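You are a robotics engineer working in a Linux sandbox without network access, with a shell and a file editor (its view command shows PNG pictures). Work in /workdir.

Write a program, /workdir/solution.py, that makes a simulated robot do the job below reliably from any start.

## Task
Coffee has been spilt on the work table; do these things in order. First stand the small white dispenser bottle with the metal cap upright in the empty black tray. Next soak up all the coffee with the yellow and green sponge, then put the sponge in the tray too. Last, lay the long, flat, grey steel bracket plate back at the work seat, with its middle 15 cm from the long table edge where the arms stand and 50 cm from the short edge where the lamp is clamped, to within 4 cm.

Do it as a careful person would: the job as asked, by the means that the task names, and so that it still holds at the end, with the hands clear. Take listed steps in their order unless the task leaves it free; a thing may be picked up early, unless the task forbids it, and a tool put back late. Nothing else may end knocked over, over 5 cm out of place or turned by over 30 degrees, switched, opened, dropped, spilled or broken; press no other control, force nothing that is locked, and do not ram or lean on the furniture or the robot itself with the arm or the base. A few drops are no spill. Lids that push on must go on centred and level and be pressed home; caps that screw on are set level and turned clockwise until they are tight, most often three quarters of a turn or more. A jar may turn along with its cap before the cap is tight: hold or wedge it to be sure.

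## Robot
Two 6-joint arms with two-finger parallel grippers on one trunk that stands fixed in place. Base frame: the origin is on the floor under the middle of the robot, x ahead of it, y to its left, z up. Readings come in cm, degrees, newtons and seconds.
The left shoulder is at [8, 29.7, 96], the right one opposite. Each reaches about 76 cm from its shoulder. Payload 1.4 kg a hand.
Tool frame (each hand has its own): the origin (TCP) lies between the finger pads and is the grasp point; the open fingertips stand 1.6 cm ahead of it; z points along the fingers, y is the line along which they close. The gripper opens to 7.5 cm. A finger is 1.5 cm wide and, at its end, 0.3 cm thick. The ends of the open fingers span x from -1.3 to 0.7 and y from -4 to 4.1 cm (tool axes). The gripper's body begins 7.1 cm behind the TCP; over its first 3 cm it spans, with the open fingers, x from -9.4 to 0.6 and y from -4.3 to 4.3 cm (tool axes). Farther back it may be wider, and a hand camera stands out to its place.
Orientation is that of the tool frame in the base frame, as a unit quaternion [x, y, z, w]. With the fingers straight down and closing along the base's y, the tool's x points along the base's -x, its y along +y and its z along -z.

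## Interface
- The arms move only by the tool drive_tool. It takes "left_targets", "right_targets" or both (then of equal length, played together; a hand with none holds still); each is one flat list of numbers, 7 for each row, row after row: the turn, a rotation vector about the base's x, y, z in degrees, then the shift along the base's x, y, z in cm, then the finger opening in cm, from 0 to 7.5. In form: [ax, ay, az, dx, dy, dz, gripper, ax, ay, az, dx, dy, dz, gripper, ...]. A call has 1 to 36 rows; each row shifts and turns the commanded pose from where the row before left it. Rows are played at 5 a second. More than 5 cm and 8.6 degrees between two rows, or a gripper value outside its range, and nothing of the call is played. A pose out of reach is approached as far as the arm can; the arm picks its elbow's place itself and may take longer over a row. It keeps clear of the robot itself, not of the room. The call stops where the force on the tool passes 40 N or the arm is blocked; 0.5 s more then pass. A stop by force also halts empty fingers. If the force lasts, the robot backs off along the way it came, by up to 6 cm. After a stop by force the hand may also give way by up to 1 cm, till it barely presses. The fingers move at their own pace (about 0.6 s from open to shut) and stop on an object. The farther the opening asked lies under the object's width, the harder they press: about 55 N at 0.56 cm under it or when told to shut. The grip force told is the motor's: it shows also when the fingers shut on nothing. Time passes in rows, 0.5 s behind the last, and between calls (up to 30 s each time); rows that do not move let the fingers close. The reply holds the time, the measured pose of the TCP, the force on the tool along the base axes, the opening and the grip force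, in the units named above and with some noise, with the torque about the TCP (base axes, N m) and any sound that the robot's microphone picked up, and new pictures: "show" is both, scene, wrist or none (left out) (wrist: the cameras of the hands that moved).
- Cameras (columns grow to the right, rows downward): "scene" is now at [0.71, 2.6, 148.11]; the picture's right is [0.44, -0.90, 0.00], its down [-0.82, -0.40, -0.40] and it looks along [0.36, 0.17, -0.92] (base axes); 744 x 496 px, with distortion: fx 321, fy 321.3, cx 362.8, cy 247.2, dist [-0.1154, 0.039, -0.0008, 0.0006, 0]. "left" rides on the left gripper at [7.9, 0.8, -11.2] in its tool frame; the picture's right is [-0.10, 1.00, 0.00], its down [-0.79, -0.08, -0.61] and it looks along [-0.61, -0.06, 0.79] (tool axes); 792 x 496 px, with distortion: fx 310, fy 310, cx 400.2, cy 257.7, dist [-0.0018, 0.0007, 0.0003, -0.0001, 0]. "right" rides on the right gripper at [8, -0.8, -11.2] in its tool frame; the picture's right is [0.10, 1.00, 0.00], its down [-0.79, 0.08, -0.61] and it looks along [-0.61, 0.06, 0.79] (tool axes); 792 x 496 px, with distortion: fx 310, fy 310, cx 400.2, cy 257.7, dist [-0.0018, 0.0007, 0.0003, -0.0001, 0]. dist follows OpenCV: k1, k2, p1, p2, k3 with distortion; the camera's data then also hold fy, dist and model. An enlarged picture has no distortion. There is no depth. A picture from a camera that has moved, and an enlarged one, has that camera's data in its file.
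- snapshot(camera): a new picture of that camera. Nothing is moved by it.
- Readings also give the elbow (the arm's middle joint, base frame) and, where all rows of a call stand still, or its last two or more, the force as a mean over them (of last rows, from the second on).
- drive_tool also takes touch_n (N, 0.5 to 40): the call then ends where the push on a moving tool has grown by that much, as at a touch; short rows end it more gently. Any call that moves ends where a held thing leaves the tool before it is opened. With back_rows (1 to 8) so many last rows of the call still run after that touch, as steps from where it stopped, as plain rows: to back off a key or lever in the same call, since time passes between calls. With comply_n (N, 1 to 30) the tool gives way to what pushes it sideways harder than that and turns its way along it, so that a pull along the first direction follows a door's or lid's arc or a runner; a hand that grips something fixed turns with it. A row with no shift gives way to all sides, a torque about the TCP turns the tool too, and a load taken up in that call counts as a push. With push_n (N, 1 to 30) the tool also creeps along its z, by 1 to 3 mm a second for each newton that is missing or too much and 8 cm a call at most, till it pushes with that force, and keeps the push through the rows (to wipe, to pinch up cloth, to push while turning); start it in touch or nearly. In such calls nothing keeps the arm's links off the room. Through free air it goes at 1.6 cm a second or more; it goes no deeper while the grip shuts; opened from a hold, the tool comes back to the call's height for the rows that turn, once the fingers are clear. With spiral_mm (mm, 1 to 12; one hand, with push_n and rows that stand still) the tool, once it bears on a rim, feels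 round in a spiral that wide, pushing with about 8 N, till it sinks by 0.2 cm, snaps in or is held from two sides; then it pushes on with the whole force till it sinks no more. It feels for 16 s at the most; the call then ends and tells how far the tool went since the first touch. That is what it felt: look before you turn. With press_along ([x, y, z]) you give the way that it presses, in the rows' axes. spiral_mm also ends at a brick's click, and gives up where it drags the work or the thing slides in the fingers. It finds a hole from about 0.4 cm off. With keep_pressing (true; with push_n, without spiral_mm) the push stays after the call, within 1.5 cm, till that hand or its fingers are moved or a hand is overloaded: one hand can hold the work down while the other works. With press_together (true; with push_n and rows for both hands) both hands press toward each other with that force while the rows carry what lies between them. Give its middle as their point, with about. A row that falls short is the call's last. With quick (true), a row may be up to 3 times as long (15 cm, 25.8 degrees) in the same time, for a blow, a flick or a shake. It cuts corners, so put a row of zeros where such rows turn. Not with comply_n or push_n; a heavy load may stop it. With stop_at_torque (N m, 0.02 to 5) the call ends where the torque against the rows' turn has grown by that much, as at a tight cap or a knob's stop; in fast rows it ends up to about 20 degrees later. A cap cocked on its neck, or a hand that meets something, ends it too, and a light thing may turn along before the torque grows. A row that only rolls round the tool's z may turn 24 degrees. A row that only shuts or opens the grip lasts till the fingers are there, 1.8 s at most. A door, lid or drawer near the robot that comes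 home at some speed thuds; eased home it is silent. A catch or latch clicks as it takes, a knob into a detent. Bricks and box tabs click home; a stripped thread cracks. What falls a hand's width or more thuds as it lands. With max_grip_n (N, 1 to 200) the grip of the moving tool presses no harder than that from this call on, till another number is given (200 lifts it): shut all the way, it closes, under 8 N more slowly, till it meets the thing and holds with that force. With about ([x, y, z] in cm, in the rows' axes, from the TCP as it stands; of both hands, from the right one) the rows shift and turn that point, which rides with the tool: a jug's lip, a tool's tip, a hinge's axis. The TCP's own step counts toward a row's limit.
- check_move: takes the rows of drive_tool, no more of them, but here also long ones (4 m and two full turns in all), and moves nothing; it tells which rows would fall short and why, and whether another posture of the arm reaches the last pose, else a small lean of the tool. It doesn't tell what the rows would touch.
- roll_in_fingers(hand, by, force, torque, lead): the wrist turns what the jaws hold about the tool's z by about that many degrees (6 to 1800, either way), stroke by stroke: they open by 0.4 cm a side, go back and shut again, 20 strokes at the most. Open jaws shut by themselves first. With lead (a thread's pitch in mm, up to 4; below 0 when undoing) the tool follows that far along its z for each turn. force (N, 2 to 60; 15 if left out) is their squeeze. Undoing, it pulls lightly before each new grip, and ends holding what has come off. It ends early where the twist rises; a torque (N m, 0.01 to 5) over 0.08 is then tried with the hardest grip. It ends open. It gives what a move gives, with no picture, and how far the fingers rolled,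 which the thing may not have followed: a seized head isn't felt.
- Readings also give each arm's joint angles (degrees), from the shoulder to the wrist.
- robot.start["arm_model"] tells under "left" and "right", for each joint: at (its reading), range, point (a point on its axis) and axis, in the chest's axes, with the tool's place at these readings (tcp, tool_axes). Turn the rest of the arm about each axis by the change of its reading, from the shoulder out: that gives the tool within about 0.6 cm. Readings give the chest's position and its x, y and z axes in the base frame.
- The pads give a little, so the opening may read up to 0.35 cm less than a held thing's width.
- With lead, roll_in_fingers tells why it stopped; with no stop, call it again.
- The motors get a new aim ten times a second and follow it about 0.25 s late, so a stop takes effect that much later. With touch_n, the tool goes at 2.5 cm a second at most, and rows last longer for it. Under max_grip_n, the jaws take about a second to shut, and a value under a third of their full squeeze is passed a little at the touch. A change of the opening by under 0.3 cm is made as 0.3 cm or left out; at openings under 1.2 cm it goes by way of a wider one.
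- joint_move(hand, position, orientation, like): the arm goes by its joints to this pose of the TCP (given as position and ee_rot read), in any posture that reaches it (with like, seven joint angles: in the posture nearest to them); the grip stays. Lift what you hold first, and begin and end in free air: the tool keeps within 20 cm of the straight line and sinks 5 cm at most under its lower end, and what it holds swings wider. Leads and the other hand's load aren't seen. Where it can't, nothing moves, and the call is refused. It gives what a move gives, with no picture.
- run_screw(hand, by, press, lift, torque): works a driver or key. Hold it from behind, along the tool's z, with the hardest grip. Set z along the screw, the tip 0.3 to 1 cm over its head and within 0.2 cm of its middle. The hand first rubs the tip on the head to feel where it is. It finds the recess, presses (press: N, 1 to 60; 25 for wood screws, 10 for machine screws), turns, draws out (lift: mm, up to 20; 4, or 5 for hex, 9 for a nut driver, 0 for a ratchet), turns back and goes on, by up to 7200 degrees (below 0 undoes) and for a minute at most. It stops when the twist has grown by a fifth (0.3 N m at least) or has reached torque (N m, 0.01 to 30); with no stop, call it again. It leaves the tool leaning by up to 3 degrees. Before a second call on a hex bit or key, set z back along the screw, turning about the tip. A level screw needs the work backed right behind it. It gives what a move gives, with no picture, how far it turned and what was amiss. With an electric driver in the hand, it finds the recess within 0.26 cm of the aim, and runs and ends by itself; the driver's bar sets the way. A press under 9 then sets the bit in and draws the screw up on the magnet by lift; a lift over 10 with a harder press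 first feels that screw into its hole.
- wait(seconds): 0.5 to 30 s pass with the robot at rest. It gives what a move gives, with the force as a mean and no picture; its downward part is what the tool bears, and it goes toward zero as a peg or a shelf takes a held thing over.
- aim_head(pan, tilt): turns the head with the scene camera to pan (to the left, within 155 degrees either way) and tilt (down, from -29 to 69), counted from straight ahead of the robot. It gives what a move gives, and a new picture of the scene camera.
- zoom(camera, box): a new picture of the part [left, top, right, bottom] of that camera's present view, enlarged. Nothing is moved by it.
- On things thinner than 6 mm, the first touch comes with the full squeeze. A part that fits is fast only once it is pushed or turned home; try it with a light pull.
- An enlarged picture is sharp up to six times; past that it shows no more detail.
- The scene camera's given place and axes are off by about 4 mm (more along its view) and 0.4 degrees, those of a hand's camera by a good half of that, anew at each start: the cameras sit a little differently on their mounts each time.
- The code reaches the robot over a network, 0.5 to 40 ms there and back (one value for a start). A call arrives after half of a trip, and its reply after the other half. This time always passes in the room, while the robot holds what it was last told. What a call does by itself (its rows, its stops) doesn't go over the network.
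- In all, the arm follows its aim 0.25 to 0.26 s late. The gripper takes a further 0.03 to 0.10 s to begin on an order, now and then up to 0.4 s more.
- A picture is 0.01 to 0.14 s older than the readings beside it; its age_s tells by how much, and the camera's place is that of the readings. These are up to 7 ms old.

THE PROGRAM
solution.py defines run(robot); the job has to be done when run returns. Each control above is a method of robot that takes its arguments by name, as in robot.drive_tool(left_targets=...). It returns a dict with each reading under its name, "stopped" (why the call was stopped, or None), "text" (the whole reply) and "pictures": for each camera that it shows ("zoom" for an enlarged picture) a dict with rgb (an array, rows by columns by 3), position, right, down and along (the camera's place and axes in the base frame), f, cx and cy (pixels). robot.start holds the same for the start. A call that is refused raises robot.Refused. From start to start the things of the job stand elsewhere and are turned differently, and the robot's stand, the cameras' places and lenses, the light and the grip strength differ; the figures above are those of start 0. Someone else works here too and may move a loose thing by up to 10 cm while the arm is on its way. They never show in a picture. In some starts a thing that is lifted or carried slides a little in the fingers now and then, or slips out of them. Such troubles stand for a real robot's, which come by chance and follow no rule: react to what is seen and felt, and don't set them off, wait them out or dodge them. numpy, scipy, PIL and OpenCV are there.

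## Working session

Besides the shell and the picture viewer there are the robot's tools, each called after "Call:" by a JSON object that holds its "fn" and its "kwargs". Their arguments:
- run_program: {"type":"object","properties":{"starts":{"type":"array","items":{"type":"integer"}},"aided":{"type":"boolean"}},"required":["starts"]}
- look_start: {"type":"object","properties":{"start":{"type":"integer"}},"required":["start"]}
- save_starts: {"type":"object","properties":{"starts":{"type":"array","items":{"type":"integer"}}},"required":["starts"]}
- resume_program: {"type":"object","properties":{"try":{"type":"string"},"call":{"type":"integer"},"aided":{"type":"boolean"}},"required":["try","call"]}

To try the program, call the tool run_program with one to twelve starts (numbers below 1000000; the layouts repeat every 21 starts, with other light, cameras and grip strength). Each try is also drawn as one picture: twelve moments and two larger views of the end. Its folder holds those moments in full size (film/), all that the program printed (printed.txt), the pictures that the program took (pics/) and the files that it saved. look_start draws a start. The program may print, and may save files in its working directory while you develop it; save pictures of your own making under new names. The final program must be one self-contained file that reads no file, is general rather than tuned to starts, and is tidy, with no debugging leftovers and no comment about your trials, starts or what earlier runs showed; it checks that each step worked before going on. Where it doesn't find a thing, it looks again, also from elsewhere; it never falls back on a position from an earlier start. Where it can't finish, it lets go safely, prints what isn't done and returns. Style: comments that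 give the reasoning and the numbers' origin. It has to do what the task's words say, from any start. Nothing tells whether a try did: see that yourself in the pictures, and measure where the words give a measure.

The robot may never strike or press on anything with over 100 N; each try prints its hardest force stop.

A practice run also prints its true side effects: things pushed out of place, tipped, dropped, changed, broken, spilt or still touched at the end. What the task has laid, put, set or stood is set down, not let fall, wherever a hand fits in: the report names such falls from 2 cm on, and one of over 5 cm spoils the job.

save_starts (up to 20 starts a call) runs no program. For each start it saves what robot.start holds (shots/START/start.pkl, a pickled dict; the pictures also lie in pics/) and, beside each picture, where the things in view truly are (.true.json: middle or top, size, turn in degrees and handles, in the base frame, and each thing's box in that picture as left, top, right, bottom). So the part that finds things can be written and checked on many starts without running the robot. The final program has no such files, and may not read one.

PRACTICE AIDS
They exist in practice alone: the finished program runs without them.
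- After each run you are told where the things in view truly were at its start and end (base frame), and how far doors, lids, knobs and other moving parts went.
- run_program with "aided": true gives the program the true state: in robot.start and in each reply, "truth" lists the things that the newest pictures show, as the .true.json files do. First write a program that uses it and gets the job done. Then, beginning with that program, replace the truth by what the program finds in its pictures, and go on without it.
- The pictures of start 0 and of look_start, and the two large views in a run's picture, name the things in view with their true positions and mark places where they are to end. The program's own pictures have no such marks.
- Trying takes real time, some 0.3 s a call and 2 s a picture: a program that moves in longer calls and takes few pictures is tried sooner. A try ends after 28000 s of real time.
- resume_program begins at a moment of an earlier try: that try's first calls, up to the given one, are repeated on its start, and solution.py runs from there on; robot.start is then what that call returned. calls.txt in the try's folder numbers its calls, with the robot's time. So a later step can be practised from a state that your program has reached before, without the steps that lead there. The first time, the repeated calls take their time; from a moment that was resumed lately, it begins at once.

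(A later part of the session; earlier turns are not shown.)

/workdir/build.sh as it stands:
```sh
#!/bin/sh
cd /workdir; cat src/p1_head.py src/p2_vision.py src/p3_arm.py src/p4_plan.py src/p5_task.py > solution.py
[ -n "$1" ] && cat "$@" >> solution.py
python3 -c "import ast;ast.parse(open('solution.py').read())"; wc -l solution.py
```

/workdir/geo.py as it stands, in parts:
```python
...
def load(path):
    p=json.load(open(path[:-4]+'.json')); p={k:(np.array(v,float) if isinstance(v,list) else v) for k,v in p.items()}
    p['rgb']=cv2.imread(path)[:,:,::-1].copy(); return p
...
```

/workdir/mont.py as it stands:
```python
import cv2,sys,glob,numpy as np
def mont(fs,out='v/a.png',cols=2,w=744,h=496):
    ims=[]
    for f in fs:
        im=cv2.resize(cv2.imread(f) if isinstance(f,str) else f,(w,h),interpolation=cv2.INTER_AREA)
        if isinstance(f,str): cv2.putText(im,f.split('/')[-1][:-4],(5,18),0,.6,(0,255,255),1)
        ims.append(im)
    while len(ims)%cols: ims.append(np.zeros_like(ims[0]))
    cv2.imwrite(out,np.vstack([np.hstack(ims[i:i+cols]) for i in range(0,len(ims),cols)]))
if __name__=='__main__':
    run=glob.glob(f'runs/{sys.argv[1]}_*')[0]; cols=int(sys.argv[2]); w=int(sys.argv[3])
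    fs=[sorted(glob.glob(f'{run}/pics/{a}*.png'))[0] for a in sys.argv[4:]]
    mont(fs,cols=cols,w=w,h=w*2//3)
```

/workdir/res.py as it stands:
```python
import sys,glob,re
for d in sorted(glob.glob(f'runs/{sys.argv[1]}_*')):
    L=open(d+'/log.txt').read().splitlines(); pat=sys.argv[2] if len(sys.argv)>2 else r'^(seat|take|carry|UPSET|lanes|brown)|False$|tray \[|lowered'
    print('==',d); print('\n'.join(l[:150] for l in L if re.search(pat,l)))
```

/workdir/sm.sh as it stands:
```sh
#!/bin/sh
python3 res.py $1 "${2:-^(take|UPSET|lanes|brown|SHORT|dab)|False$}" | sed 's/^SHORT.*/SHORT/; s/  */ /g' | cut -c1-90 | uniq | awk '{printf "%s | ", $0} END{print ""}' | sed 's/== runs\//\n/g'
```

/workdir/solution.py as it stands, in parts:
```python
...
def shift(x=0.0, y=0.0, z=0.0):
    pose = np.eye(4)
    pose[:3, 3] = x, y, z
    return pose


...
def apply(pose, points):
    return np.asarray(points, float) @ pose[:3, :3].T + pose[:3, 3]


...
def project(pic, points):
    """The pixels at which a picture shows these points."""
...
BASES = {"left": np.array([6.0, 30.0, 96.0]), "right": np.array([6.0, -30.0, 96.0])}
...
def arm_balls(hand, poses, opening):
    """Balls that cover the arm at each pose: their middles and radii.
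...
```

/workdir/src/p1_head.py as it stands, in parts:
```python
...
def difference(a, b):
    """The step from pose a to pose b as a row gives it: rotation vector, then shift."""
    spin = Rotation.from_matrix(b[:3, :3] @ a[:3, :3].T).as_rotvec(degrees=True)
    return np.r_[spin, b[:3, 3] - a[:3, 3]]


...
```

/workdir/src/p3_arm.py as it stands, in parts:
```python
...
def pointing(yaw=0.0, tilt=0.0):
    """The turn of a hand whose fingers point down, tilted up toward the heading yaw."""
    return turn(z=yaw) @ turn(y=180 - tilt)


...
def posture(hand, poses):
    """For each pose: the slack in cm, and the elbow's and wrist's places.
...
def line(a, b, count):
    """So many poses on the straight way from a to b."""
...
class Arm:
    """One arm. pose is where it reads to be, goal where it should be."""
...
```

```bash
cd /workdir; ./sm.sh 017 '^(take|UPSET|SHORT|carry|brown)' | cut -c1-1500; echo; grep -n -B22 -A12 'UPSET' runs/017_start104/log.txt | cut -c1-140 | head -90
```

```text
017_start104 | take bottle left 60 | carry bottle [67.4 14.5 75.4] 92 | take sponge left 30 | carry sponge [47.6 32.2 75. ] 120 | brown 0 [] | carry sponge [57.4 14.2 75.4] -179 | take bracket right 35 | UPSET stopped in row 1 (right hand): the force on the tool passed its limit at 40 N (the r | UPSET stopped in row 4 (right hand): the held thing left the tool; the commanded pose is n | take bracket left 0 | carry bracket [38.6 20.2 75. ] -140 | 
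017_start108 | take bottle right 30 | carry bottle [47.7 -4.4 75.4] 0 | take sponge left 20 | carry sponge [38.2 31.8 75. ] -90 | brown 98 [[20.3, 18.9], [20.9, 19.8], [21.3, 19.3], [21.9, 19.8]] | SHORT | carry sponge [38.2 31.8 75. ] -90 | brown 97 [[20.3, 18.9], [20.9, 19.8], [21.3, 19.3], [21.9, 19.9]] | SHORT | carry sponge [38.2 31.8 75. ] -90 | brown 98 [[20.3, 18.9], [21.0, 18.3], [21.3, 19.5], [21.9, 19.8]] | SHORT | carry sponge [38.2 31.8 75. ] -90 | brown 98 [[20.3, 18.9], [21.0, 18.3], [21.3, 19.5], [21.9, 19.8]] | SHORT | carry sponge [38.2 31.8 75. ] -90 | UPSET some coffee is left | carry sponge [38.2 31.8 75. ] -90 | take sponge left 20 | carry sponge [38.2 31.8 75. ] 120 | brown 97 [[20.3, 18.9], [21.0, 18.4], [21.3, 19.6], [21.9, 19.9]] | SHORT | carry sponge [38.2 31.8 75. ] 120 | brown 97 [[20.3, 18.7], [20.9, 19.6], [21.3, 19.5], [21.9, 19.9]] | SHORT | carry sponge [38.2 31.8 75. ] 120 | brown 87 [[20.3, 18.7], [20.9, 19.3], [21.3, 19.3]] | SHORT | carry sponge [38.2 31.8 75. ] 120 | brown 84 [[20.3, 18.9], [20.9, 19.6], [21.3, 19.6]] | SHORT | carry sponge [38.2 31.8 75. ] 120 | UPSET some coffee is left | carry sponge [38.2 31.8 75. ] 120 | take sponge left 20 | carry sponge [38.2 31.8 75. ] 120 | brown 67 [[20.3, 18.9], [20.9, 19.2], [21.3, 19.3], [21.8, 20.1]] | SHORT | carry sponge [38.2 31.8 75. ] 120 | brown 65 [[20.3, 18.9], [20.9, 19.0], [21.3, 19.3], [21.8, 19.9]] | SHORT | carry sponge [38.2 31.8 75. ] 120 | brown 67 [[20.3, 18.9], [20.9, 19.
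017_start110 | take bottle right 30 | carry bottle [50.5 -1.6 75.4] 111 | take sponge left 30 | carry sponge [38.8 26.5 75. ] -60 | brown 14 [[21.1, 14.3], [21.3, 14.3], [21.4, 14.2], [21.4, 14.8]] | SHORT | carry sponge [38.8 26.5 75. ] -60 | brown 0 [] | carry sponge [41.1 -5.2 75.4] -69 | take bracket right 0 | UPSET stopped in row 4 (right hand): the arm was blocked (forearm on something outside); t | take bracket right 0 | UPSET stopped in row 2 (right hand): the arm was blocked (forearm on something outside); t | take bracket right 0 | UPSET stopped in row 4 (right hand): the arm was blocked (forearm on something outside); t | take bracket right 0 | UPSET stopped in row 2 (right hand): the arm was blocked (forearm on something outside); t | take bracket right 0 | UPSET stopped in row 4 (right hand): the arm was blocked (forearm on something outside); t | take bracket right 10 | SHORT | UPSET the bracket is not in the fingers | take bracket right 0 | UPSET stopped in row 3 (right hand): the arm was blocked; the commanded pose is now the me | take bracket right 10 | SHORT | UPSET the bracket is not in the fingers | 
017_start111 | take bottle right 40 | carry bottle [ 56.3 -13.6 75.4] 88 | take sponge left 40 | carry sponge [42.9 22.8 75. ] -60 | brown 0 [] | carry sponge [59.2 -3.7 75.4] -32 | take bracket right 0 | carry bracket [33.9 10.8 75. ] -50 | 
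017_start112 | take bottle right 25 | carry bottle [ 53.3 -11.1 75.4] 97 | take sponge left 35 | carry sponge [39.2 21.2 75. ] 90 | brown 32 [[28.6, 0.1], [29.2, 0.4], [29.7, 0.5], [30.0, 1.1]] | carry sponge [39.2 21.2 75. ] 90 | brown 0 [] | carry sponge [54.7 -1.9 75.4] 112 | take bracket right 0 | carry bracket [30.2 9.2 75. ] -40 | 
017_start116 | take bottle right 45 | UPSET the bottle is no longer where it was | take bottle right 45 | carry bottle [53.5 7.1 75.4] 61 | take sponge left 40 | carry sponge [35.2 33.8 75. ] 120 | brown 0 [] | carry sponge [57.9 14.4 75.4] 166 | take bracket right 30 | carry bracket [38.2 15.8 75. ] 30 | 
017_start117 | take bottle right 55 | UPSET the bottle is no longer where it was | take bottle right 35 | carry bottle [54.7 -1.9 75.4] 88 | take sponge left 35 | carry sponge [43.4 26.5 75. ] 120 | brown 0 [] | carry sponge [57.5 8. 75.4] 178 | take bracket left 0 | carry bracket [34.4 14.5 75. ] 0 | 
017_start123 | take bottle left 35 | UPSET the bottle is no longer where it was | take bottle left 40 | carry bottle [58.1 16.3 75.4] 12 | take sponge left 20 | carry sponge [43.1 32.1 75. ] 150 | brown 74 [[37.0, 16.3], [37.5, 15.9], [37.8, 15.1], [38.1, 15.7]] | carry sponge [43.1 32.1 75. ] 180 | brown 0 [] | carry sponge [48.3 14.2 75.4] -168 | take bracket left 0 | carry bracket [32.9 20.1 75. ] -110 | 

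472-    . r 5 [ 29.2 -38.6  92.5] [-0.5  0.1  0.6 -0.1 -0.   0.2] 6.19 [-1.1, -1.4, 1.4]
473-    . r 4 [ 32.1 -31.   89.5] [-0.2  0.4 -0.1 -0.  -0.1 -0. ] 6.19 [4.2, -2.7, 0.4]
474-    . r 7 [ 30.9 -15.7  84.3] [ 0.1 -0.  -0.2  0.2  0.1  0.2] 6.19 [-2.4, -2.5, 1.7]
475-    . r 1 [ 30.8 -15.7  84.3] [ 0.1 -0.  -0.2  0.1  0.1  0.2] 6.19 [0.4, -1.0, 2.3]
476-  sight -0.1 [ 3.1 -0.  -3.2  0.5  0.7  0.6]
477-  off 9.0 0.17
478-    . r 5 [ 33.  -13.8  80.8] [-0.6 -0.   0.3 -0.1 -0.1 -0. ] 6.19 [-0.9, -1.4, 1.6]
479-  sight -0.14 [ 0.   0.  -0.1 -0.1  0.  -0.1]
480-  off 4.4 0.13
481-    . r 4 [ 34.2 -12.6  78.2] [-0.6  0.1  0.6 -0.3 -0.2 -0.1] 6.19 [-2.7, -2.0, -0.1]
482-    . r 1 [ 34.7 -12.3  78.4] [ 0.1 -0.3 -0.1  0.2  0.2  0.1] 6.19 [-4.0, -3.0, 2.1]
483-    . r 1 [ 34.7 -12.4  78.4] [ 0.1 -0.3 -0.1  0.3  0.1  0.1] 6.19 [1.7, 0.5, 0.8]
484-    . r 1 [ 34.4 -12.5  78.1] [-0.   0.1 -0.  -0.1  0.  -0.1] 6.19 [1.0, -0.4, 3.0]
485-  sight -0.14 [ 0.1 -0.  -0.  -0.1 -0.  -0.2]
486-  off 1.4 0.0
487-    . r 1 [ 34.5 -12.5  77.9] [ 0.1 -0.1 -0.1  0.1  0.   0.1] 6.19 [-0.5, 0.5, 2.6]
488-    . r 1 [ 34.4 -12.5  77.6] [ 0.   0.1  0.2 -0.  -0.1  0.1] 6.19 [0.2, 0.9, 1.9]
489-    . r 1 [ 34.4 -12.5  77.1] [-0.1  0.5  0.  -0.1 -0.   0.1] 6.19 [-0.5, -0.5, 2.5]
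490-    . r 1 [ 34.4 -12.4  77. ] [ 0.1 -0.   0.  -0.1  0.   0.4] 6.19 [-5.7, -2.7, 12.6]
491-    . r 1 [ 34.4 -12.5  77. ] [ 0.3 -0.1 -0.1 -0.1 -0.   0.7] 6.19 [-7.6, -4.8, 17.8]
492-  at [-0.16  0.05  0.05  0.59  0.54 -0.01]
493-    . r 3 [ 34.5 -12.3  77.1] [0. 0. 0. 0. 0. 0.] 5.36 [0.9, 0.8, -1.1]
494:UPSET stopped in row 1 (right hand): the force on the tool passed its limit at 40 N (the readings are from after the stop); the commande
495-    . r 4 [ 33.2 -13.4  79.3] [0. 0. 0. 0. 0. 0.] 0.0 [2.5, 2.1, -0.2]
496:UPSET stopped in row 4 (right hand): the held thing left the tool; the commanded pose is now the measured one
497-    . r 3 [ 32.  -14.4  81.6] [ 0.1 -0.3 -0.3  0.2  0.1 -0. ] 0.0 [2.9, 3.7, -2.6]
498-    . r 7 [ 32.4 -30.1  88.3] [-0.3 -0.2  0.7 -0.2  0.3  0. ] 0.0 [-2.6, 1.5, -0.7]
499-    . r 4 [ 29.4 -38.   91.5] [ 0.1 -0.3  0.5 -0.2  0.2 -0.1] 0.0 [-1.8, 2.0, -1.4]
500-    . r 5 [ 19.5 -45.9  94.9] [ 0.2 -0.1  0.1  0.   0.2 -0.1] 0.0 [-0.4, 3.1, -3.7]
501-found bracket [ 33.9 -12.9  75.4] -141
502-  fit tray scene 0.82
503-found tray [61.4 14.3 74.8] 1
504-  fit bottle scene 0.75
505-found bottle [67.6 14.8 75.8] 79
506-  fit sponge scene 0.91
507-found sponge [58.  15.  74.9] 1
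508-take bracket left 0
```

```bash
cd /workdir && grep -n -A62 -m1 'take bracket' runs/017_start110/log.txt | cut -c1-130 | grep -v '  off'; echo; grep -A24 -m1 'take bracket' runs/015_start5/log.txt | cut -c1-130| grep -v '  off'
```

```text
518:take bracket right 0
519-    . r 1 [ 19.9 -46.   95.6] [-0.6 -0.8 -0.1  0.4  0.1  0.6] 6.18 [0.6, -1.1, -0.3]
520-    . r 6 [ 31.2 -33.8  91. ] [-0.1 -0.9 -0.2  0.1  0.3  0.7] 6.18 [-6.2, 1.0, -2.2]
521-    . r 5 [ 33.2 -32.8  89.4] [0. 0. 0. 0. 0. 0.] 6.18 [-0.7, -3.0, -0.1]
522-UPSET stopped in row 4 (right hand): the arm was blocked (forearm on something outside); the commanded pose is now the measure
523-    . r 7 [ 20.5 -44.   94.6] [ 1.   0.9  1.1 -0.4  0.9 -0.4] 6.18 [1.2, 0.1, -1.1]
524-    . r 1 [ 19.2 -45.3  94.7] [ 1.   0.8  1.1 -0.3  0.7 -0.3] 6.18 [-0.9, 1.1, -2.1]
525-    . r 1 [ 19.2 -45.3  94.7] [ 1.   0.8  1.2 -0.3  0.8 -0.3] 6.18 [0.2, -0.3, -1.2]
526-found bracket [ 28.  -22.   75.7] 2
527-  fit tray scene 0.73
528-found tray [44.8 -3.8 74.9] 21
529-  fit bottle scene 0.82
530-found bottle [51.6 -2.1 75.9] 19
531-  fit sponge scene 0.93
532-found sponge [41.8 -5.2 75.8] 111
533-take bracket right 0
534-    . r 1 [ 19.2 -45.3  94.7] [ 1.   0.8  1.1 -0.3  0.7 -0.3] 6.18 [0.7, -0.8, -1.6]
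535-    . r 6 [ 30.6 -33.4  90.3] [ 0.2  0.9  0.9 -0.5  0.6 -0. ] 6.18 [-6.0, 0.6, -0.9]
536-    . r 5 [ 30.9 -32.6  90. ] [0. 0. 0. 0. 0. 0.] 6.18 [3.8, -1.2, 0.9]
537-UPSET stopped in row 2 (right hand): the arm was blocked (forearm on something outside); the commanded pose is now the measure
538-    . r 1 [ 30.9 -32.6  90. ] [ 0.  -0.   0.1  0.   0.  -0. ] 6.18 [1.6, -1.5, 0.6]
539-    . r 6 [ 20.8 -44.8  94.7] [ 0.3  0.5 -0.  -0.1  0.  -0.3] 6.18 [-0.1, 1.6, -2.2]
540-    . r 1 [ 19.4 -46.1  94.8] [ 0.4  0.2  0.2 -0.1  0.  -0.2] 6.18 [-0.8, 0.4, -0.9]
541-found bracket [ 28.  -22.   75.7] 2
542-  fit tray scene 0.74
543-found tray [44.8 -3.8 74.9] 21
544-  fit bottle scene 0.79
545-found bottle [51.7 -2.1 75.7] 19
546-  fit sponge scene 0.93
547-found sponge [41.8 -5.2 75.7] 111
548-take bracket right 0
549-    . r 1 [ 19.4 -46.1  94.8] [ 0.4  0.2  0.1 -0.1 -0.  -0.2] 6.18 [-0.5, -0.2, -0.2]
550-    . r 6 [ 30.9 -34.   90.3] [ 0.2  0.3  0.1 -0.2 -0.   0. ] 6.18 [-5.9, 1.4, -1.4]
551-    . r 5 [ 32.8 -32.8  88.7] [0. 0. 0. 0. 0. 0.] 6.18 [-0.5, -4.1, -0.7]
552-UPSET stopped in row 4 (right hand): the arm was blocked (forearm on something outside); the commanded pose is now the measure
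553-    . r 7 [ 20.4 -44.2  94.8] [ 0.9  1.1  1.  -0.4  0.6 -0.2] 6.18 [-2.8, 2.1, -3.9]
554-    . r 1 [ 19.2 -45.5  94.8] [ 0.8  1.   1.1 -0.3  0.6 -0.2] 6.18 [1.9, 0.0, 0.1]
555-    . r 1 [ 19.2 -45.5  94.8] [ 0.8  1.   1.1 -0.3  0.6 -0.2] 6.18 [0.9, -0.2, -0.4]
556-found bracket [ 28.  -22.   75.7] 2
557-  fit tray scene 0.73
558-found tray [44.8 -3.8 74.8] 21
559-  fit bottle scene 0.79
560-found bottle [51.7 -2.1 75.7] 19
561-  fit sponge scene 0.83
562-found sponge [42.1 -5.2 75.4] 111
563-take bracket right 0
564-    . r 1 [ 19.2 -45.5  94.8] [ 0.8  1.   1.1 -0.3  0.6 -0.2] 6.18 [0.7, -0.9, -0.6]
565-    . r 6 [ 30.5 -33.5  90.4] [ 0.4  1.1  0.7 -0.6  0.6  0.1] 6.18 [-5.9, 0.6, -1.1]
566-    . r 5 [ 30.7 -32.6  90.1] [0. 0. 0. 0. 0. 0.] 6.18 [0.3, -1.3, 0.6]
567-UPSET stopped in row 2 (right hand): the arm was blocked (forearm on something outside); the commanded pose is now the measure
568-    . r 1 [ 30.7 -32.6  90.1] [ 0.  0.  0. -0.  0. -0.] 6.18 [-0.4, -1.3, 0.0]
569-    . r 6 [ 20.7 -44.5  94.7] [ 0.8  0.7 -0.2 -0.1  0.3 -0.3] 6.18 [-1.9, 3.4, -3.1]
570-    . r 1 [ 19.5 -45.8  94.8] [ 0.6  0.5  0.3  0.   0.3 -0.2] 6.18 [2.1, -1.3, -0.6]
571-found bracket [ 28.  -22.   75.7] 2
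572-  fit tray scene 0.73
573-found tray [44.8 -3.8 74.9] 21
574-  fit bottle scene 0.8
575-found bottle [51.7 -2.1 75.7] 20
576-  fit sponge scene 0.85
577-found sponge [42.1 -5.2 75.4] 111
578-take bracket right 0
579-    . r 1 [ 19.5 -45.8  94.8] [ 0.6  0.5  0.3  0.   0.3 -0.2] 6.18 [0.8, -1.2, -1.0]
580-    . r 6 [ 30.8 -34.   90.4] [ 0.1  0.1  0.2 -0.3  0.1  0.1] 6.18 [-6.3, 2.0, -1.2]

take bracket right 0
    . r 12 [ 28.5 -21.1  86.4] [ 0.5 -1.7 -0.5  0.4  0.3  0.8] 6.18 [-4.9, -2.4, 0.8]
    . r 1 [ 28.5 -21.2  86.4] [ 0.5 -1.7 -0.5  0.4  0.3  0.8] 6.18 [-2.8, -0.3, -0.8]
    . r 2 [ 28.3 -21.4  85.6] [-0.2 -0.   0.3  0.2  0.  -0. ] 6.18 [-2.9, -0.2, 1.1]
  sight -0.15 [ 0.9 -1.5  1.3  0.1 -0.   0.1]
    . r 5 [ 28.5 -21.4  81. ] [-0.2 -0.3  0.2  0.4  0.1  0.1] 6.18 [0.0, 0.0, 1.6]
  sight -0.19 [-0.  -0.3 -0.  -0.1 -0.1 -0. ]
    . r 4 [ 28.5 -21.5  78. ] [-0.1 -0.5  0.2  0.4  0.1  0.1] 6.18 [-1.3, 0.7, 2.7]
    . r 1 [ 28.2 -21.6  77.8] [-0.2 -0.1  0.2  0.1  0.  -0.1] 6.18 [-0.1, -0.2, 2.5]
  sight -0.17 [ 0.3 -0.1  0.  -0.1 -0.  -0. ]
    . r 1 [ 28.  -21.7  77.5] [ 0.1  0.   0.1 -0.1 -0.1 -0. ] 6.18 [0.4, 0.6, 1.3]
    . r 1 [ 27.9 -21.7  77. ] [-0.2  0.5  0.1 -0.2 -0.1 -0.1] 6.18 [-3.5, -1.9, 2.7]
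    . r 1 [ 28.  -21.6  76.6] [-0.   0.  -0.  -0.  -0.  -0.1] 6.18 [2.6, 1.1, 2.4]
    . r 1 [ 28.  -21.6  76.6] [ 0.2  0.2  0.1 -0.  -0.   0.3] 6.18 [-1.4, -0.4, 6.2]
    . r 1 [ 28.1 -21.7  76.5] [ 0.3  0.2 -0.  -0.  -0.   0.6] 6.18 [-2.3, -0.7, 8.4]
  at [-0.04 -0.23  0.03 -0.03  0.02  0.18]
    . r 3 [ 28.1 -21.6  76.5] [0.3 0.2 0.1 0.  0.  0.6] 3.6 [-1.3, -0.5, 10.2]
  bias [-0.1 -0.2]
    . r 7 [ 27.7 -21.7  80.1] [-0.1  0.7  0.  -0.4 -0.1 -0.6] 3.6 [-0.2, -0.7, -2.1]
    . r 2 [ 28.1 -21.6  80.7] [-0.   0.3 -0.1 -0.   0.  -0.1] 3.6 [0.2, -0.1, -3.1]
  sight None [-0.1  0.1  0.2 -0.1  0.1 -0.1]
carry bracket [29.3 16.2 75. ] -40
```

```bash
cd /workdir && ls runs/017_start110/film; cat disp1.txt | grep -c . ; grep FAIL disp1.txt | cut -c1-200
```

```text
00_0s.png
01_19s.png
02_42s.png
03_87s.png
04_109s.png
05_135s.png
06_168s.png
07_209s.png
08_258s.png
09_355s.png
10_441s.png
11_525s.png
105
1 sponge [64. 40.] bot l45 3.5/3.2/2.4 111 5s|sponge FAIL Failed('no take') | bra l10 3.0/3.7/3.9 111 0s|
11 bottle [ 65. -25.] bottle FAIL Failed('no take') | W18,1.00 spo l45 1.2/1.8/2.9 1311 6s|bra r30 4.3/4.3/3.5 333 3s|
11 sponge [65. 39.] bot r45 3.8/3.3/1.8 313 4s|sponge FAIL Failed('no take') | bra r30 4.3/4.3/3.5 333 3s|
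14 bottle [ 61. -28.] bottle FAIL Failed('no take') | W27,1.00 spo l35 3.8/3.4/2.9 1111 14s|bra r0 4.9/1.9/14.2 313 1s|
14 bottle [ 65. -30.] bottle FAIL Failed('no take') | W27,1.00 spo l35 3.8/3.4/2.9 1111 13s|bra r0 4.9/1.9/14.2 313 1s|
```

```bash
cd /workdir && grep -m3 -E 'lamp|seat' runs/017_start110/log.txt; grep -n -E 'zoom|aim' runs/017_start110/calls.txt | tail -40 | head -3; sed -n '395,440p' runs/017_start110/calls.txt | tr '\n' ';' | cut -c1-900; python3 - <<'E'
from mont import mont
mont(['runs/017_start110/film/09_355s.png','runs/017_start110/film/10_441s.png'],cols=2,w=800,h=600)
E
```

```text
seat [29.8 14.5]
  fit lamp 0.75
found lamp [ 46.4 -32.3  74.7] 0
340:340 376.4 s zoom
341:341 377.4 s zoom
342:342 377.5 s zoom
395 435.2 s zoom;396 437.9 s drive_tool;397 439.0 s drive_tool;398 440.6 s drive_tool;399 441.3 s drive_tool;400 442.2 s drive_tool;401 442.3 s zoom;402 443.9 s drive_tool;403 443.9 s zoom;404 445.2 s drive_tool;405 445.9 s drive_tool;406 446.9 s drive_tool;407 446.9 s zoom;408 447.7 s drive_tool;409 448.4 s drive_tool;410 449.1 s drive_tool;411 449.9 s drive_tool;412 450.9 s wait;413 451.6 s drive_tool;414 452.7 s wait;415 453.4 s drive_tool;416 454.4 s wait;417 455.1 s drive_tool;418 456.2 s wait;419 456.9 s drive_tool;420 457.9 s wait;421 458.7 s drive_tool;422 459.7 s wait;423 460.4 s drive_tool;424 461.4 s wait;425 462.2 s drive_tool;426 463.2 s wait;427 465.8 s drive_tool;428 466.9 s drive_tool;429 468.4 s drive_tool;430 471.0 s drive_tool;431 472.3 s drive_tool;432 474.0 s drive_tool;433 475.4 s drive_tool;434 475.4 s zoom;435 475.8 s zoom;436 476.9 s zoom;437 477.6 s zoom;438 479
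```

View /workdir/v/a.png

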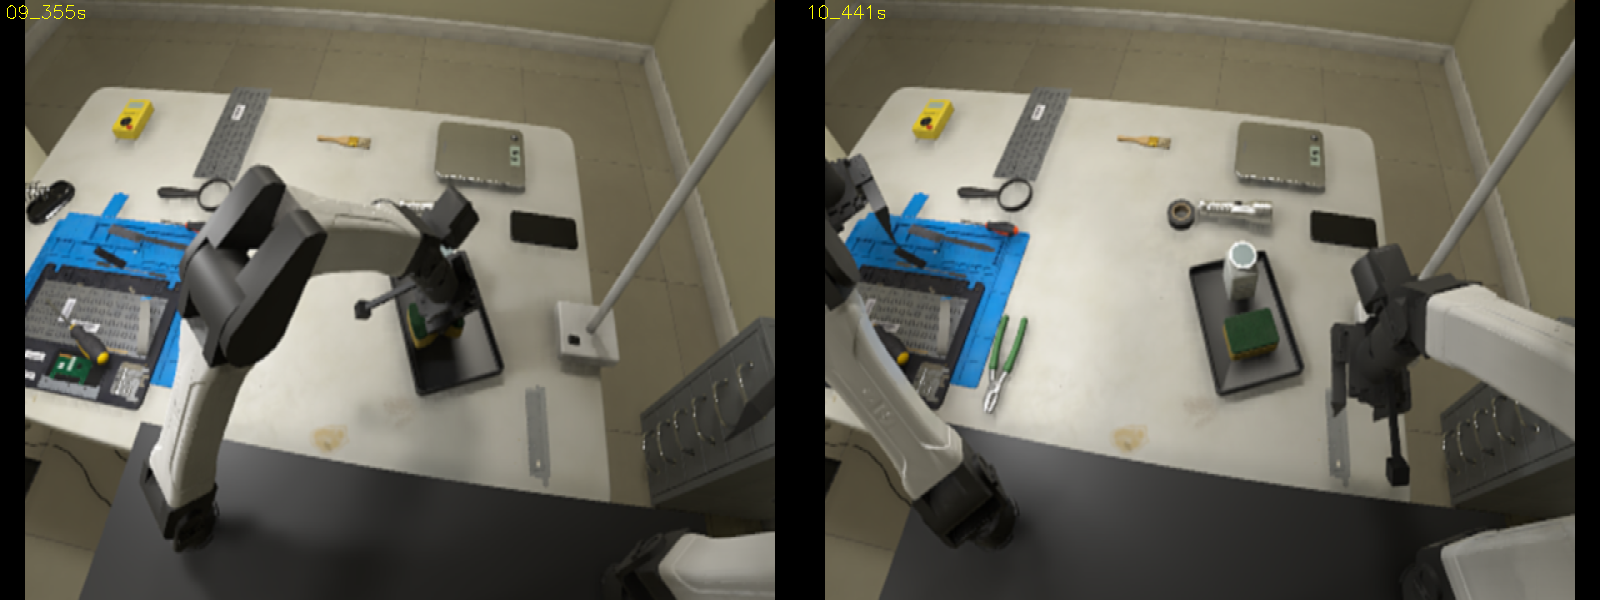

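```bash
cd /workdir && python3 - <<'E'
import pickle,numpy as np,cv2
import solution as S
from mont import mont
ims=[]
for s in range(40):
    st=pickle.load(open(f'shots/{s}/start.pkl','rb')); p=st['pictures']['scene']; p={k:(np.array(v) if isinstance(v,list) else v) for k,v in p.items()}
    if s not in (0,1,2,5): continue
    im=cv2.resize(p['rgb'][:,:,::-1].copy(),None,fx=2,fy=2)
    for h in ('left','right'):
        t=S.shift(*st[h+'_position']); t[:3,:3]=S.Rotation.from_quat(st[h+'_ee_rot']).as_matrix()
        m,r=S.arm_balls(h,t[None],7.5); m=m[0]
        w=S.apply(t,S.WRIST); out=(w-S.BASES[h])*[1,1,0]; out/=np.linalg.norm(out)
        for c,rr,col in [(c,rr,(0,255,255)) for c,rr in zip(m[8:],r[8:])]+[(w+6*out,4,(0,0,255))]:
            d=c-p['position']; d/=np.linalg.norm(d); a=np.cross(d,[0,0,1]); a/=np.linalg.norm(a); b=np.cross(d,a)
            ang=np.radians(np.arange(0,360,15)); uv=S.project(p,c+rr*(np.outer(np.cos(ang),a)+np.outer(np.sin(ang),b)))
            cv2.polylines(im,[np.int32(uv*2)],True,col,1)
    ims.append(im)
mont(ims[:2],cols=1,w=1116,h=744)
E
grep -A40 -m1 'take bracket right 10' runs/017_start110/log.txt | cut -c1-170 | tail -28
```

```text
    . r 1 [ 27.5 -21.4  78.1] [ 0.1  0.4  0.1 -0.   0.1 -0. ] 6.18 [2.4, 1.9, -1.6]
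  sight -0.11 [ 0.1 -0.1 -0.  -0.1 -0.   0. ]
  off 1.2 -0.09
    . r 1 [ 27.8 -21.3  78. ] [ 0.3 -0.7  0.3  0.3  0.2  0.3] 6.18 [1.7, 0.6, 1.7]
    . r 1 [ 27.6 -21.5  77.7] [ 0.1 -0.1  0.2  0.1  0.   0.3] 6.18 [0.1, 0.0, 2.5]
    . r 1 [ 27.4 -21.5  77.3] [ 0.1  0.1 -0.1 -0.1 -0.   0.4] 6.18 [-1.7, 0.2, 2.0]
SHORT out of reach, approached as far as the arm can: row 1 (row 1: the arm would meet the robot's body; short by 0.4 cm and 0.0 degrees)
    . r 1 [ 27.4 -21.5  77.3] [ 0.   0.   0.  -0.   0.   0.4] 6.18 [-0.5, -0.5, 0.7]
SHORT out of reach, approached as far as the arm can: row 1 (row 1: the arm would meet the robot's body; short by 0.4 cm and 0.0 degrees)
    . r 1 [ 27.4 -21.5  77.3] [ 0.   0.   0.  -0.   0.   0.4] 6.18 [0.9, -0.1, 1.8]
SHORT out of reach, approached as far as the arm can: row 1 (row 1: the arm would meet the robot's body; short by 0.4 cm and 0.0 degrees)
    . r 1 [ 27.4 -21.5  77.3] [ 0.   0.   0.  -0.   0.   0.3] 6.18 [-0.6, 0.3, 1.4]
SHORT out of reach, approached as far as the arm can: row 1 (row 1: the arm would meet the robot's body; short by 0.4 cm and 0.0 degrees)
    . r 1 [ 27.4 -21.5  77.3] [ 0.   0.   0.  -0.   0.   0.3] 6.18 [-0.2, -0.2, 1.8]
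SHORT out of reach, approached as far as the arm can: row 1 (row 1: the arm would meet the robot's body; short by 0.4 cm and 0.0 degrees)
    . r 1 [ 27.4 -21.5  77.3] [ 0.   0.   0.  -0.  -0.   0.3] 6.18 [-0.8, -0.5, 1.4]
SHORT out of reach, approached as far as the arm can: row 1 (row 1: the arm would meet the robot's body; short by 0.4 cm and 0.0 degrees)
    . r 1 [ 27.4 -21.5  77.3] [ 0.   0.   0.  -0.  -0.   0.3] 6.18 [-0.2, -0.9, 1.5]
SHORT out of reach, approached as far as the arm can: row 1 (row 1: the arm would meet the robot's body; short by 0.5 cm and 0.0 degrees)
    . r 1 [ 27.4 -21.5  77.3] [ 0.   0.   0.  -0.  -0.   0.3] 6.18 [-0.4, -0.7, 1.8]
SHORT out of reach, approached as far as the arm can: row 1 (row 1: the arm would meet the robot's body; short by 0.4 cm and 0.0 degrees)
    . r 1 [ 27.4 -21.5  77.3] [ 0.   0.   0.  -0.  -0.   0.3] 6.18 [-1.1, -0.5, 1.6]
  at [ 0.03 -0.2   0.08  0.29  0.   -0.29]
    . r 3 [ 27.4 -21.6  77.1] [-0.2  0.1  0.1 -0.1 -0.   0.2] 0.0 [1.1, 0.1, 0.2]
  bias [-0.7  0.5]
UPSET the bracket is not in the fingers
    . r 3 [ 27.3 -21.6  77.1] [-0.2  0.1  0.1 -0.1 -0.   0.2] 0.0 [1.1, 0.0, 1.0]
    . r 3 [ 27.3 -21.6  77.1] [-0.2  0.3 -0.  -0.2 -0.1  0.2] 6.21 [1.0, -0.2, 1.0]
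```

View /workdir/v/a.png

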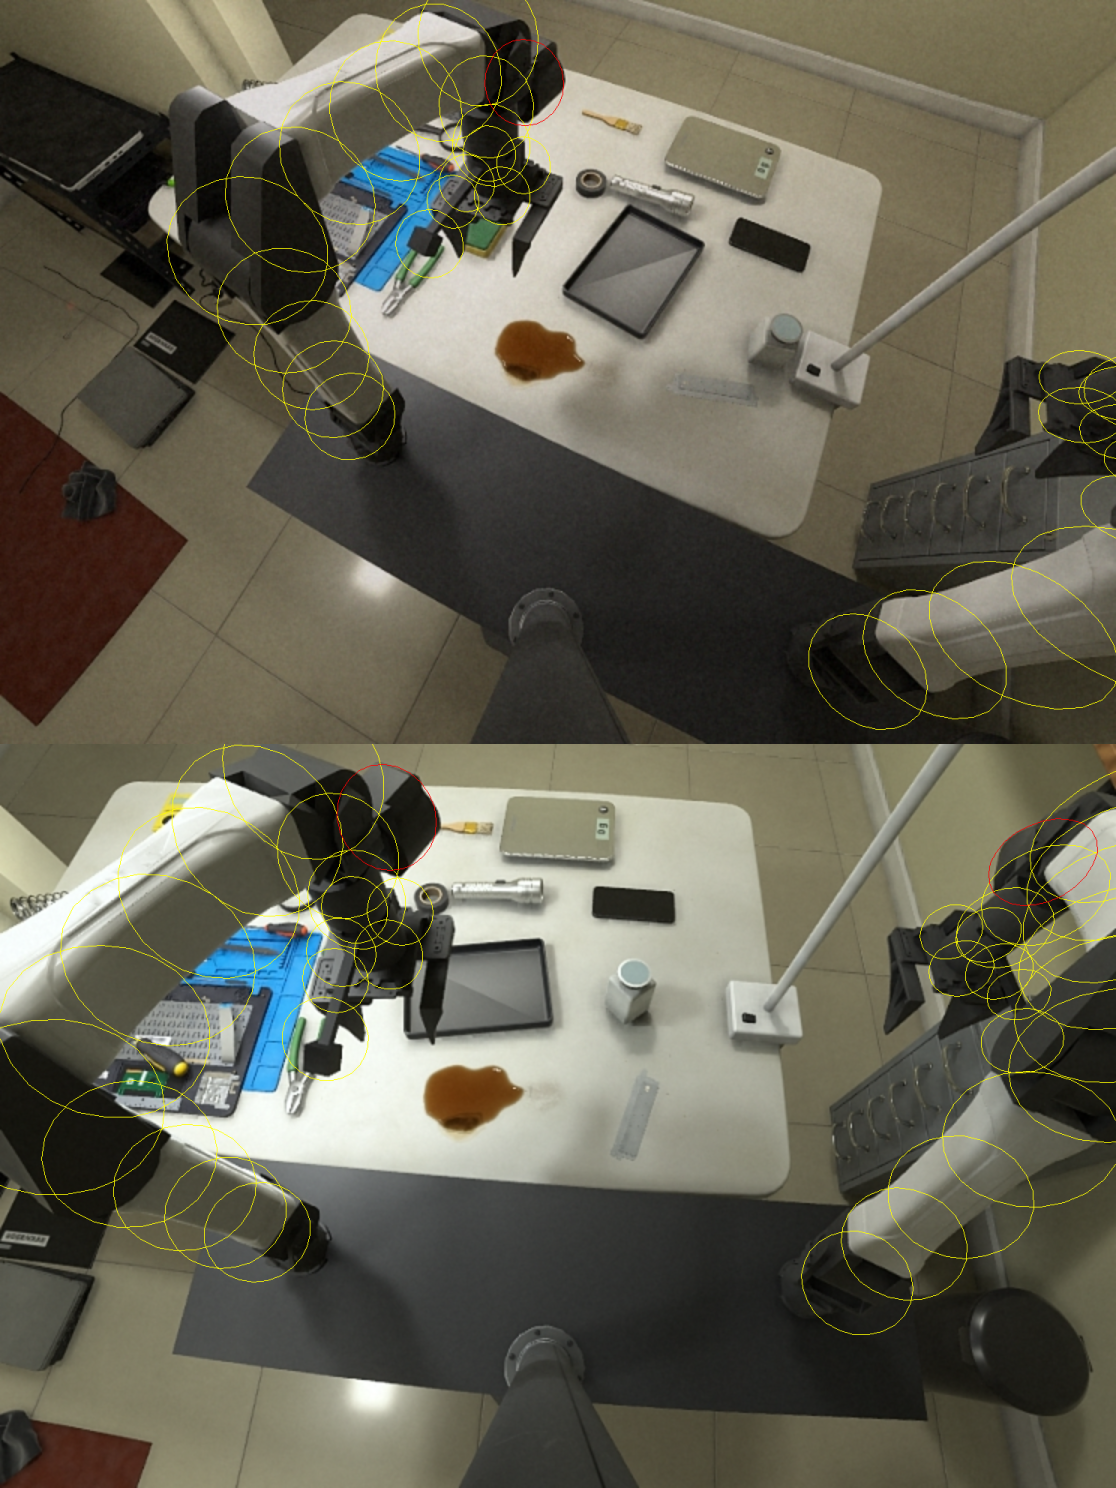

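```bash
cd /workdir && grep -n -E '^(lanes|dab|SHORT|brown|take)' runs/017_start108/log.txt | cut -c1-170 | awk 'NR<14'; grep -c SHORT runs/017_start108/log.txt; grep SHORT runs/017_start108/log.txt | sed 's/.*: the/the/; s/;.*//' | sort | uniq -c;  grep -B3 -m2 SHORT runs/017_start108/log.txt | cut -c1-150; grep -E '^(brown|dab|take sp)' runs/017_start108/log.txt | tail -9 | cut -c1-100; grep -l check_move *.py | head; python3 - <<'E'
import glob,json
from mont import mont
fs=[f for f in sorted(glob.glob('runs/017_start108/pics/*_zoom.png'))]
print(len(fs),fs[-1])
mont(['runs/017_start108/film/02_'+glob.glob('runs/017_start108/film/02_*')[0].split('02_')[1],glob.glob('runs/017_start108/film/11_*')[0]],cols=2,w=800,h=600)
E
```

```text
18:take bottle right 30
93:take sponge left 20
122:lanes 20 0.984 -105
237:lanes 20 0.984 -105
344:brown 98 [[20.3, 18.9], [20.9, 19.8], [21.3, 19.3], [21.9, 19.8]]
345:dab [24.2 20.3] -135 [ 3.8 -3.2]
359:SHORT out of reach, approached as far as the arm can: row 3 (row 3: the arm would meet the robot's body; short by 0.5 cm and 0.0 degrees)
361:SHORT out of reach, approached as far as the arm can: row 1 (row 1: the arm would meet the robot's body; short by 0.6 cm and 0.0 degrees)
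363:SHORT out of reach, approached as far as the arm can: row 1 (row 1: the arm would meet the robot's body; short by 0.6 cm and 0.0 degrees)
365:SHORT out of reach, approached as far as the arm can: row 1 (row 1: the arm would meet the robot's body; short by 0.6 cm and 0.0 degrees)
368:SHORT out of reach, approached as far as the arm can: row 1 (row 1: the arm would meet the robot's body; short by 0.6 cm and 0.0 degrees)
370:SHORT out of reach, approached as far as the arm can: row 1 (row 1: the arm would meet the robot's body; short by 0.7 cm and 0.0 degrees)
372:SHORT out of reach, approached as far as the arm can: row 1 (row 1: the arm would meet the robot's body; short by 0.7 cm and 0.0 degrees)
305
    305 the arm would meet the robot's body
  wipe 2.8 0.28 [5.4, -2.4, 0.4] [ 1.2 -0.5 -0. ]
    . l 3 [27.1 19.2 76.9] [-1.5 -3.4 -0.2  1.6 -0.7  0.2] 4.06 [3.3, -3.0, 1.7]
  wipe 3.8 0.21 [3.3, -3.0, 1.7] [ 1.6 -0.7 -0.1]
SHORT out of reach, approached as far as the arm can: row 3 (row 3: the arm would meet the robot's body; short by 0.5 cm and 0.0 degrees)
    . l 3 [26.2 19.8 77. ] [-1.3 -3.4 -0.2  1.7 -0.8  0.2] 4.06 [3.2, -2.4, 1.4]
SHORT out of reach, approached as far as the arm can: row 1 (row 1: the arm would meet the robot's body; short by 0.6 cm and 0.0 degrees)
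take sponge left 20
brown 67 [[20.3, 18.9], [20.9, 19.2], [21.3, 19.3], [21.8, 20.1]]
dab [23.6 20.9] 60 [5. 0.]
brown 65 [[20.3, 18.9], [20.9, 19.0], [21.3, 19.3], [21.8, 19.9]]
dab [23.6 20.9] 60 [5. 0.]
brown 67 [[20.3, 18.9], [20.9, 19.0], [21.3, 19.3], [21.8, 20.1]]
dab [23.1 21.4] 75 [5. 0.]
brown 29 [[20.3, 18.9], [20.6, 19.2], [20.9, 19.3], [21.2, 19.6]]
dab [23.8 20.2] 45 [ 3.8 -3.2]
x2.py
86 runs/017_start108/pics/923_zoom.png
```

View /workdir/v/a.png

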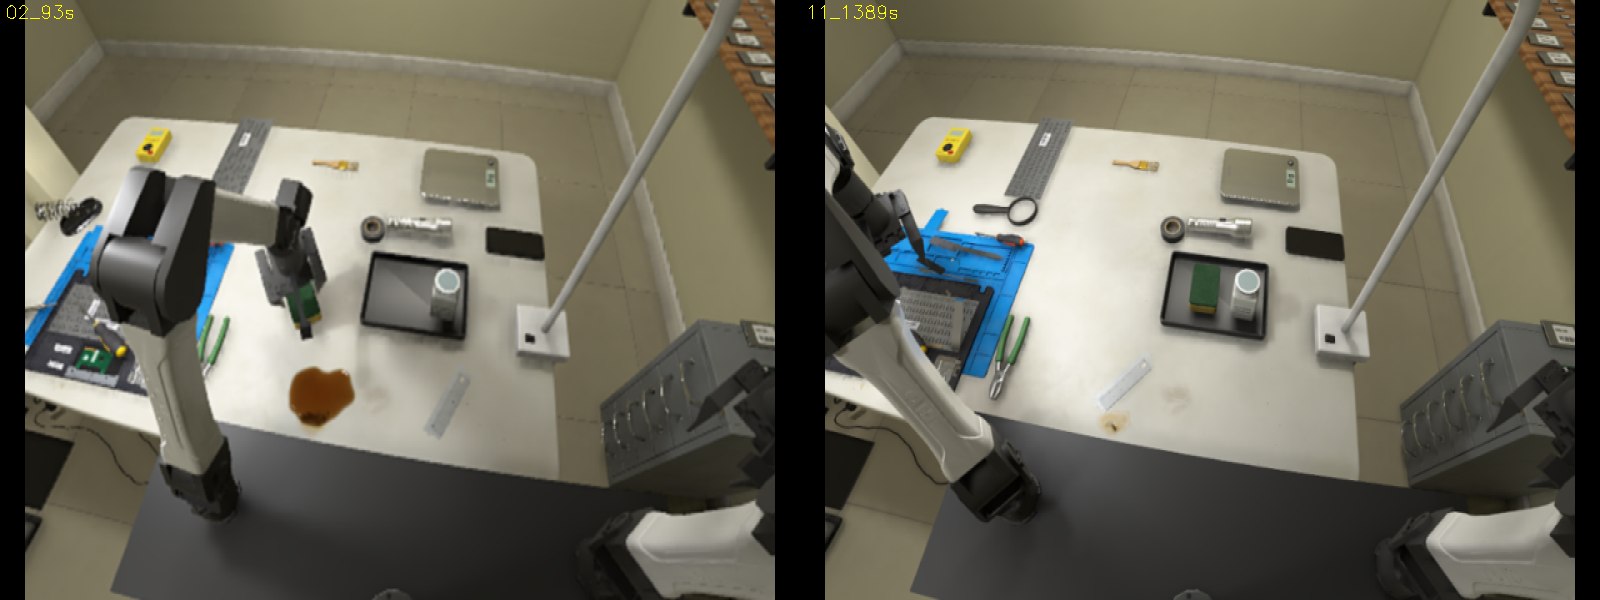

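```bash
cd /workdir && cat x2.py | head -40; cat > x5.py <<'E'


def run(robot):
    import pickle
    arms = {h: Arm(robot, h) for h in BASES}
    out = []
    rng = np.random.default_rng(0)
    arm = arms["left"]
    for n in range(420):
        y = rng.uniform(-5, 42); tilt = rng.choice([0, 0, 10, 20, 30, 40]); z = rng.choice([76.5, 76.5, 77.2, 78.5, 81, 85])
        yaw = rng.uniform(-135, 135) + np.degrees(np.arctan2(y - 30, 16)); opening = rng.choice([4.0, 6.2, 7.5])
        first = shift(35, y, z) @ pointing(yaw, tilt); last = shift(18.5, y, z) @ pointing(yaw, tilt)
        if posture("left", np.array([first, shift(-10) @ first]))[0].min() < 0.5: continue
        mid = shift(35, y, 92) @ pointing(yaw, tilt)
        poses = [arm.pose, mid, *line(first, last, 34)]
        rows = [float(v) for a, b in zip(poses, poses[1:]) for v in (*difference(a, b), opening)]
        try: r = robot.check_move(left_targets=rows)
        except robot.Refused as e: out.append((y, z, yaw, tilt, opening, 'REF ' + str(e))); continue
        out.append((y, z, yaw, tilt, opening, r["text"] if isinstance(r, dict) else r))
    pickle.dump(out, open("probe.pkl", "wb"))
    print(len(out))
E
./build.sh x5.py
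```

```text
def run(robot):
    import pickle
    out=[]
    A=Arm(robot,"left")
    def chk(P):
        r=robot.check_move(left_targets=[*map(float,difference(A.pose,P)),4.0]); return r
    A.move(standing(34,25,0,84)@pointing(0,0),pace=3)
    for p in ((23.4,18.9,0,0),(23.4,21,0,0),(23.4,24,0,0),(22,30,0,0),(19,10,0,0)):
        r=chk(shift(p[0],p[1],76.5)@pointing(p[2],p[3])); LOG(p,{k:v for k,v in r.items() if k!='text'} if p[1]==21 else '',r['text'][:400])
    for yaw,tilt in ((0,0),(-45,0),(-90,0),(45,0),(90,0),(0,20),(0,40),(-60,30),(60,30)):
        for y in (5,18,24,30,38):
            for z in (76.5,81):
                lo,hi=12,36; why=''
                for _ in range(5):
                    x=(lo+hi)/2; r=chk(shift(x,y,z)@pointing(yaw,tilt))
                    if 'short' in r['text'] and 'no row' not in r['text'].lower(): lo=x; why=r['text']
                    else: hi=x
                out.append((yaw,tilt,y,z,lo,hi,why))
    pickle.dump(out,open('self.pkl','wb'))
1405 solution.py
```

Call:
{"fn": "run_program", "kwargs": {"starts": [3], "aided": true}}

```text
start 3: the program ran to its end; ended at 4 s after 326 calls; force stops 0; side effects: none; picture: runs/018_start3/film.png
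truly, at the start (base frame, cm): alcohol dispenser middle [36.6, -26.4, 79.6], turned -77.0 degrees; parts tray top [50.0, 2.2, 75.4], turned -90.0 degrees; sponge middle [44.0, 28.2, 76.6]; steel bracket middle [29.9, -7.2, 75.1], turned 62.0 degrees; stained table front top [25.0, 17.0, 75.0], turned -90.0 degrees; lamp switch middle [42.5, -23.6, 78.2], turned to 12.0 degrees (shut -12.0, open 12.0); black parts tray middle [50.0, 2.2, 76.1], turned -90.0 degrees; torch middle [67.0, 3.2, 77.2], turned -90.0 degrees; pliers middle [29.9, 47.8, 75.8], turned -178.0 degrees; mobile phone middle [67.0, -21.8, 75.4], turned 0.0 degrees; insulating tape middle [65.0, 15.2, 75.9], turned -90.0 degrees
truly, at the end (base frame, cm): alcohol dispenser middle [36.6, -26.4, 79.6], turned -77.0 degrees; parts tray top [50.0, 2.2, 75.4], turned -90.0 degrees; sponge middle [44.0, 28.2, 76.6]; steel bracket middle [29.9, -7.2, 75.1], turned 62.0 degrees; stained table front top [25.0, 17.0, 75.0], turned -90.0 degrees; lamp switch middle [42.5, -23.6, 78.2], turned to 12.0 degrees (shut -12.0, open 12.0); black parts tray middle [50.0, 2.2, 76.1], turned -90.0 degrees; torch middle [67.0, 3.2, 77.2], turned -90.0 degrees; pliers middle [29.9, 47.8, 75.8], turned -178.0 degrees; mobile phone middle [67.0, -21.8, 75.4], turned 0.0 degrees; insulating tape middle [65.0, 15.2, 75.9], turned -90.0 degrees
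truly, parts that move: lamp switch turns from -12 (shut) to 12 (open) degrees: 12 at the start, 12 to 12 on the way, 12 at the end
326
```

```bash
cd /workdir && python3 - <<'E'
import pickle,re,collections
O=pickle.load(open('runs/018_start3/probe.pkl','rb'))
for o in O[:4]: print([round(float(v),1) for v in o[:5]],o[5][:700]); print()
print(collections.Counter(w for o in O for w in set(re.findall(r'row \d+: ([^;]*);',o[5]))))
E
```

```text
[33.2, 78.5, 40.2, 0.0, 7.5] left hand would fall short: row 32, 33, 34, 35 (row 32: the arm would meet the robot's body; short by 0.8 cm and 0.0 degrees; no clear posture reaches the last pose from here)

[0.8, 81.0, -21.5, 0.0, 4.0] left hand would fall short: row 1, 2, 3, 4, 5, 6, 7, 8, 9, 10, 11, 12, 13, 14, 15, 16, 17, 18, 19, 20, 21, 22, 23, 24, 25, 26, 27, 28, 29, 30, 31, 32, 33, 34, 35 (row 1: the arm would meet the other arm; short by 7.4 cm and 8.0 degrees; no clear posture reaches the last pose from here)

[27.2, 78.5, 41.0, 40.0, 7.5] left hand would fall short: row 14, 15, 16, 17, 18, 19, 20, 21, 22, 23, 24, 25, 26, 27, 28, 29, 30, 31, 32, 33, 34, 35 (row 14: the arm would meet the robot's body; short by 0.5 cm and 0.0 degrees; no clear posture reaches the last pose from here)

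[1.3, 78.5, -54.0, 10.0, 7.5] left hand would fall short: row 1, 2, 3, 4, 5, 6, 7, 8, 9, 10, 11, 12, 13, 14, 15, 16, 17, 18, 19, 20, 21, 22, 23, 24, 25, 26, 27, 28, 29, 30, 31, 32, 33, 34, 35 (row 1: the arm would meet the other arm; short by 5.6 cm and 18.0 degrees; no clear posture reaches the last pose from here)

Counter({"the arm would meet the robot's body": 246, 'the arm would meet the other arm': 63, 'joint 6 at its end (1 is at the shoulder)': 3})
```

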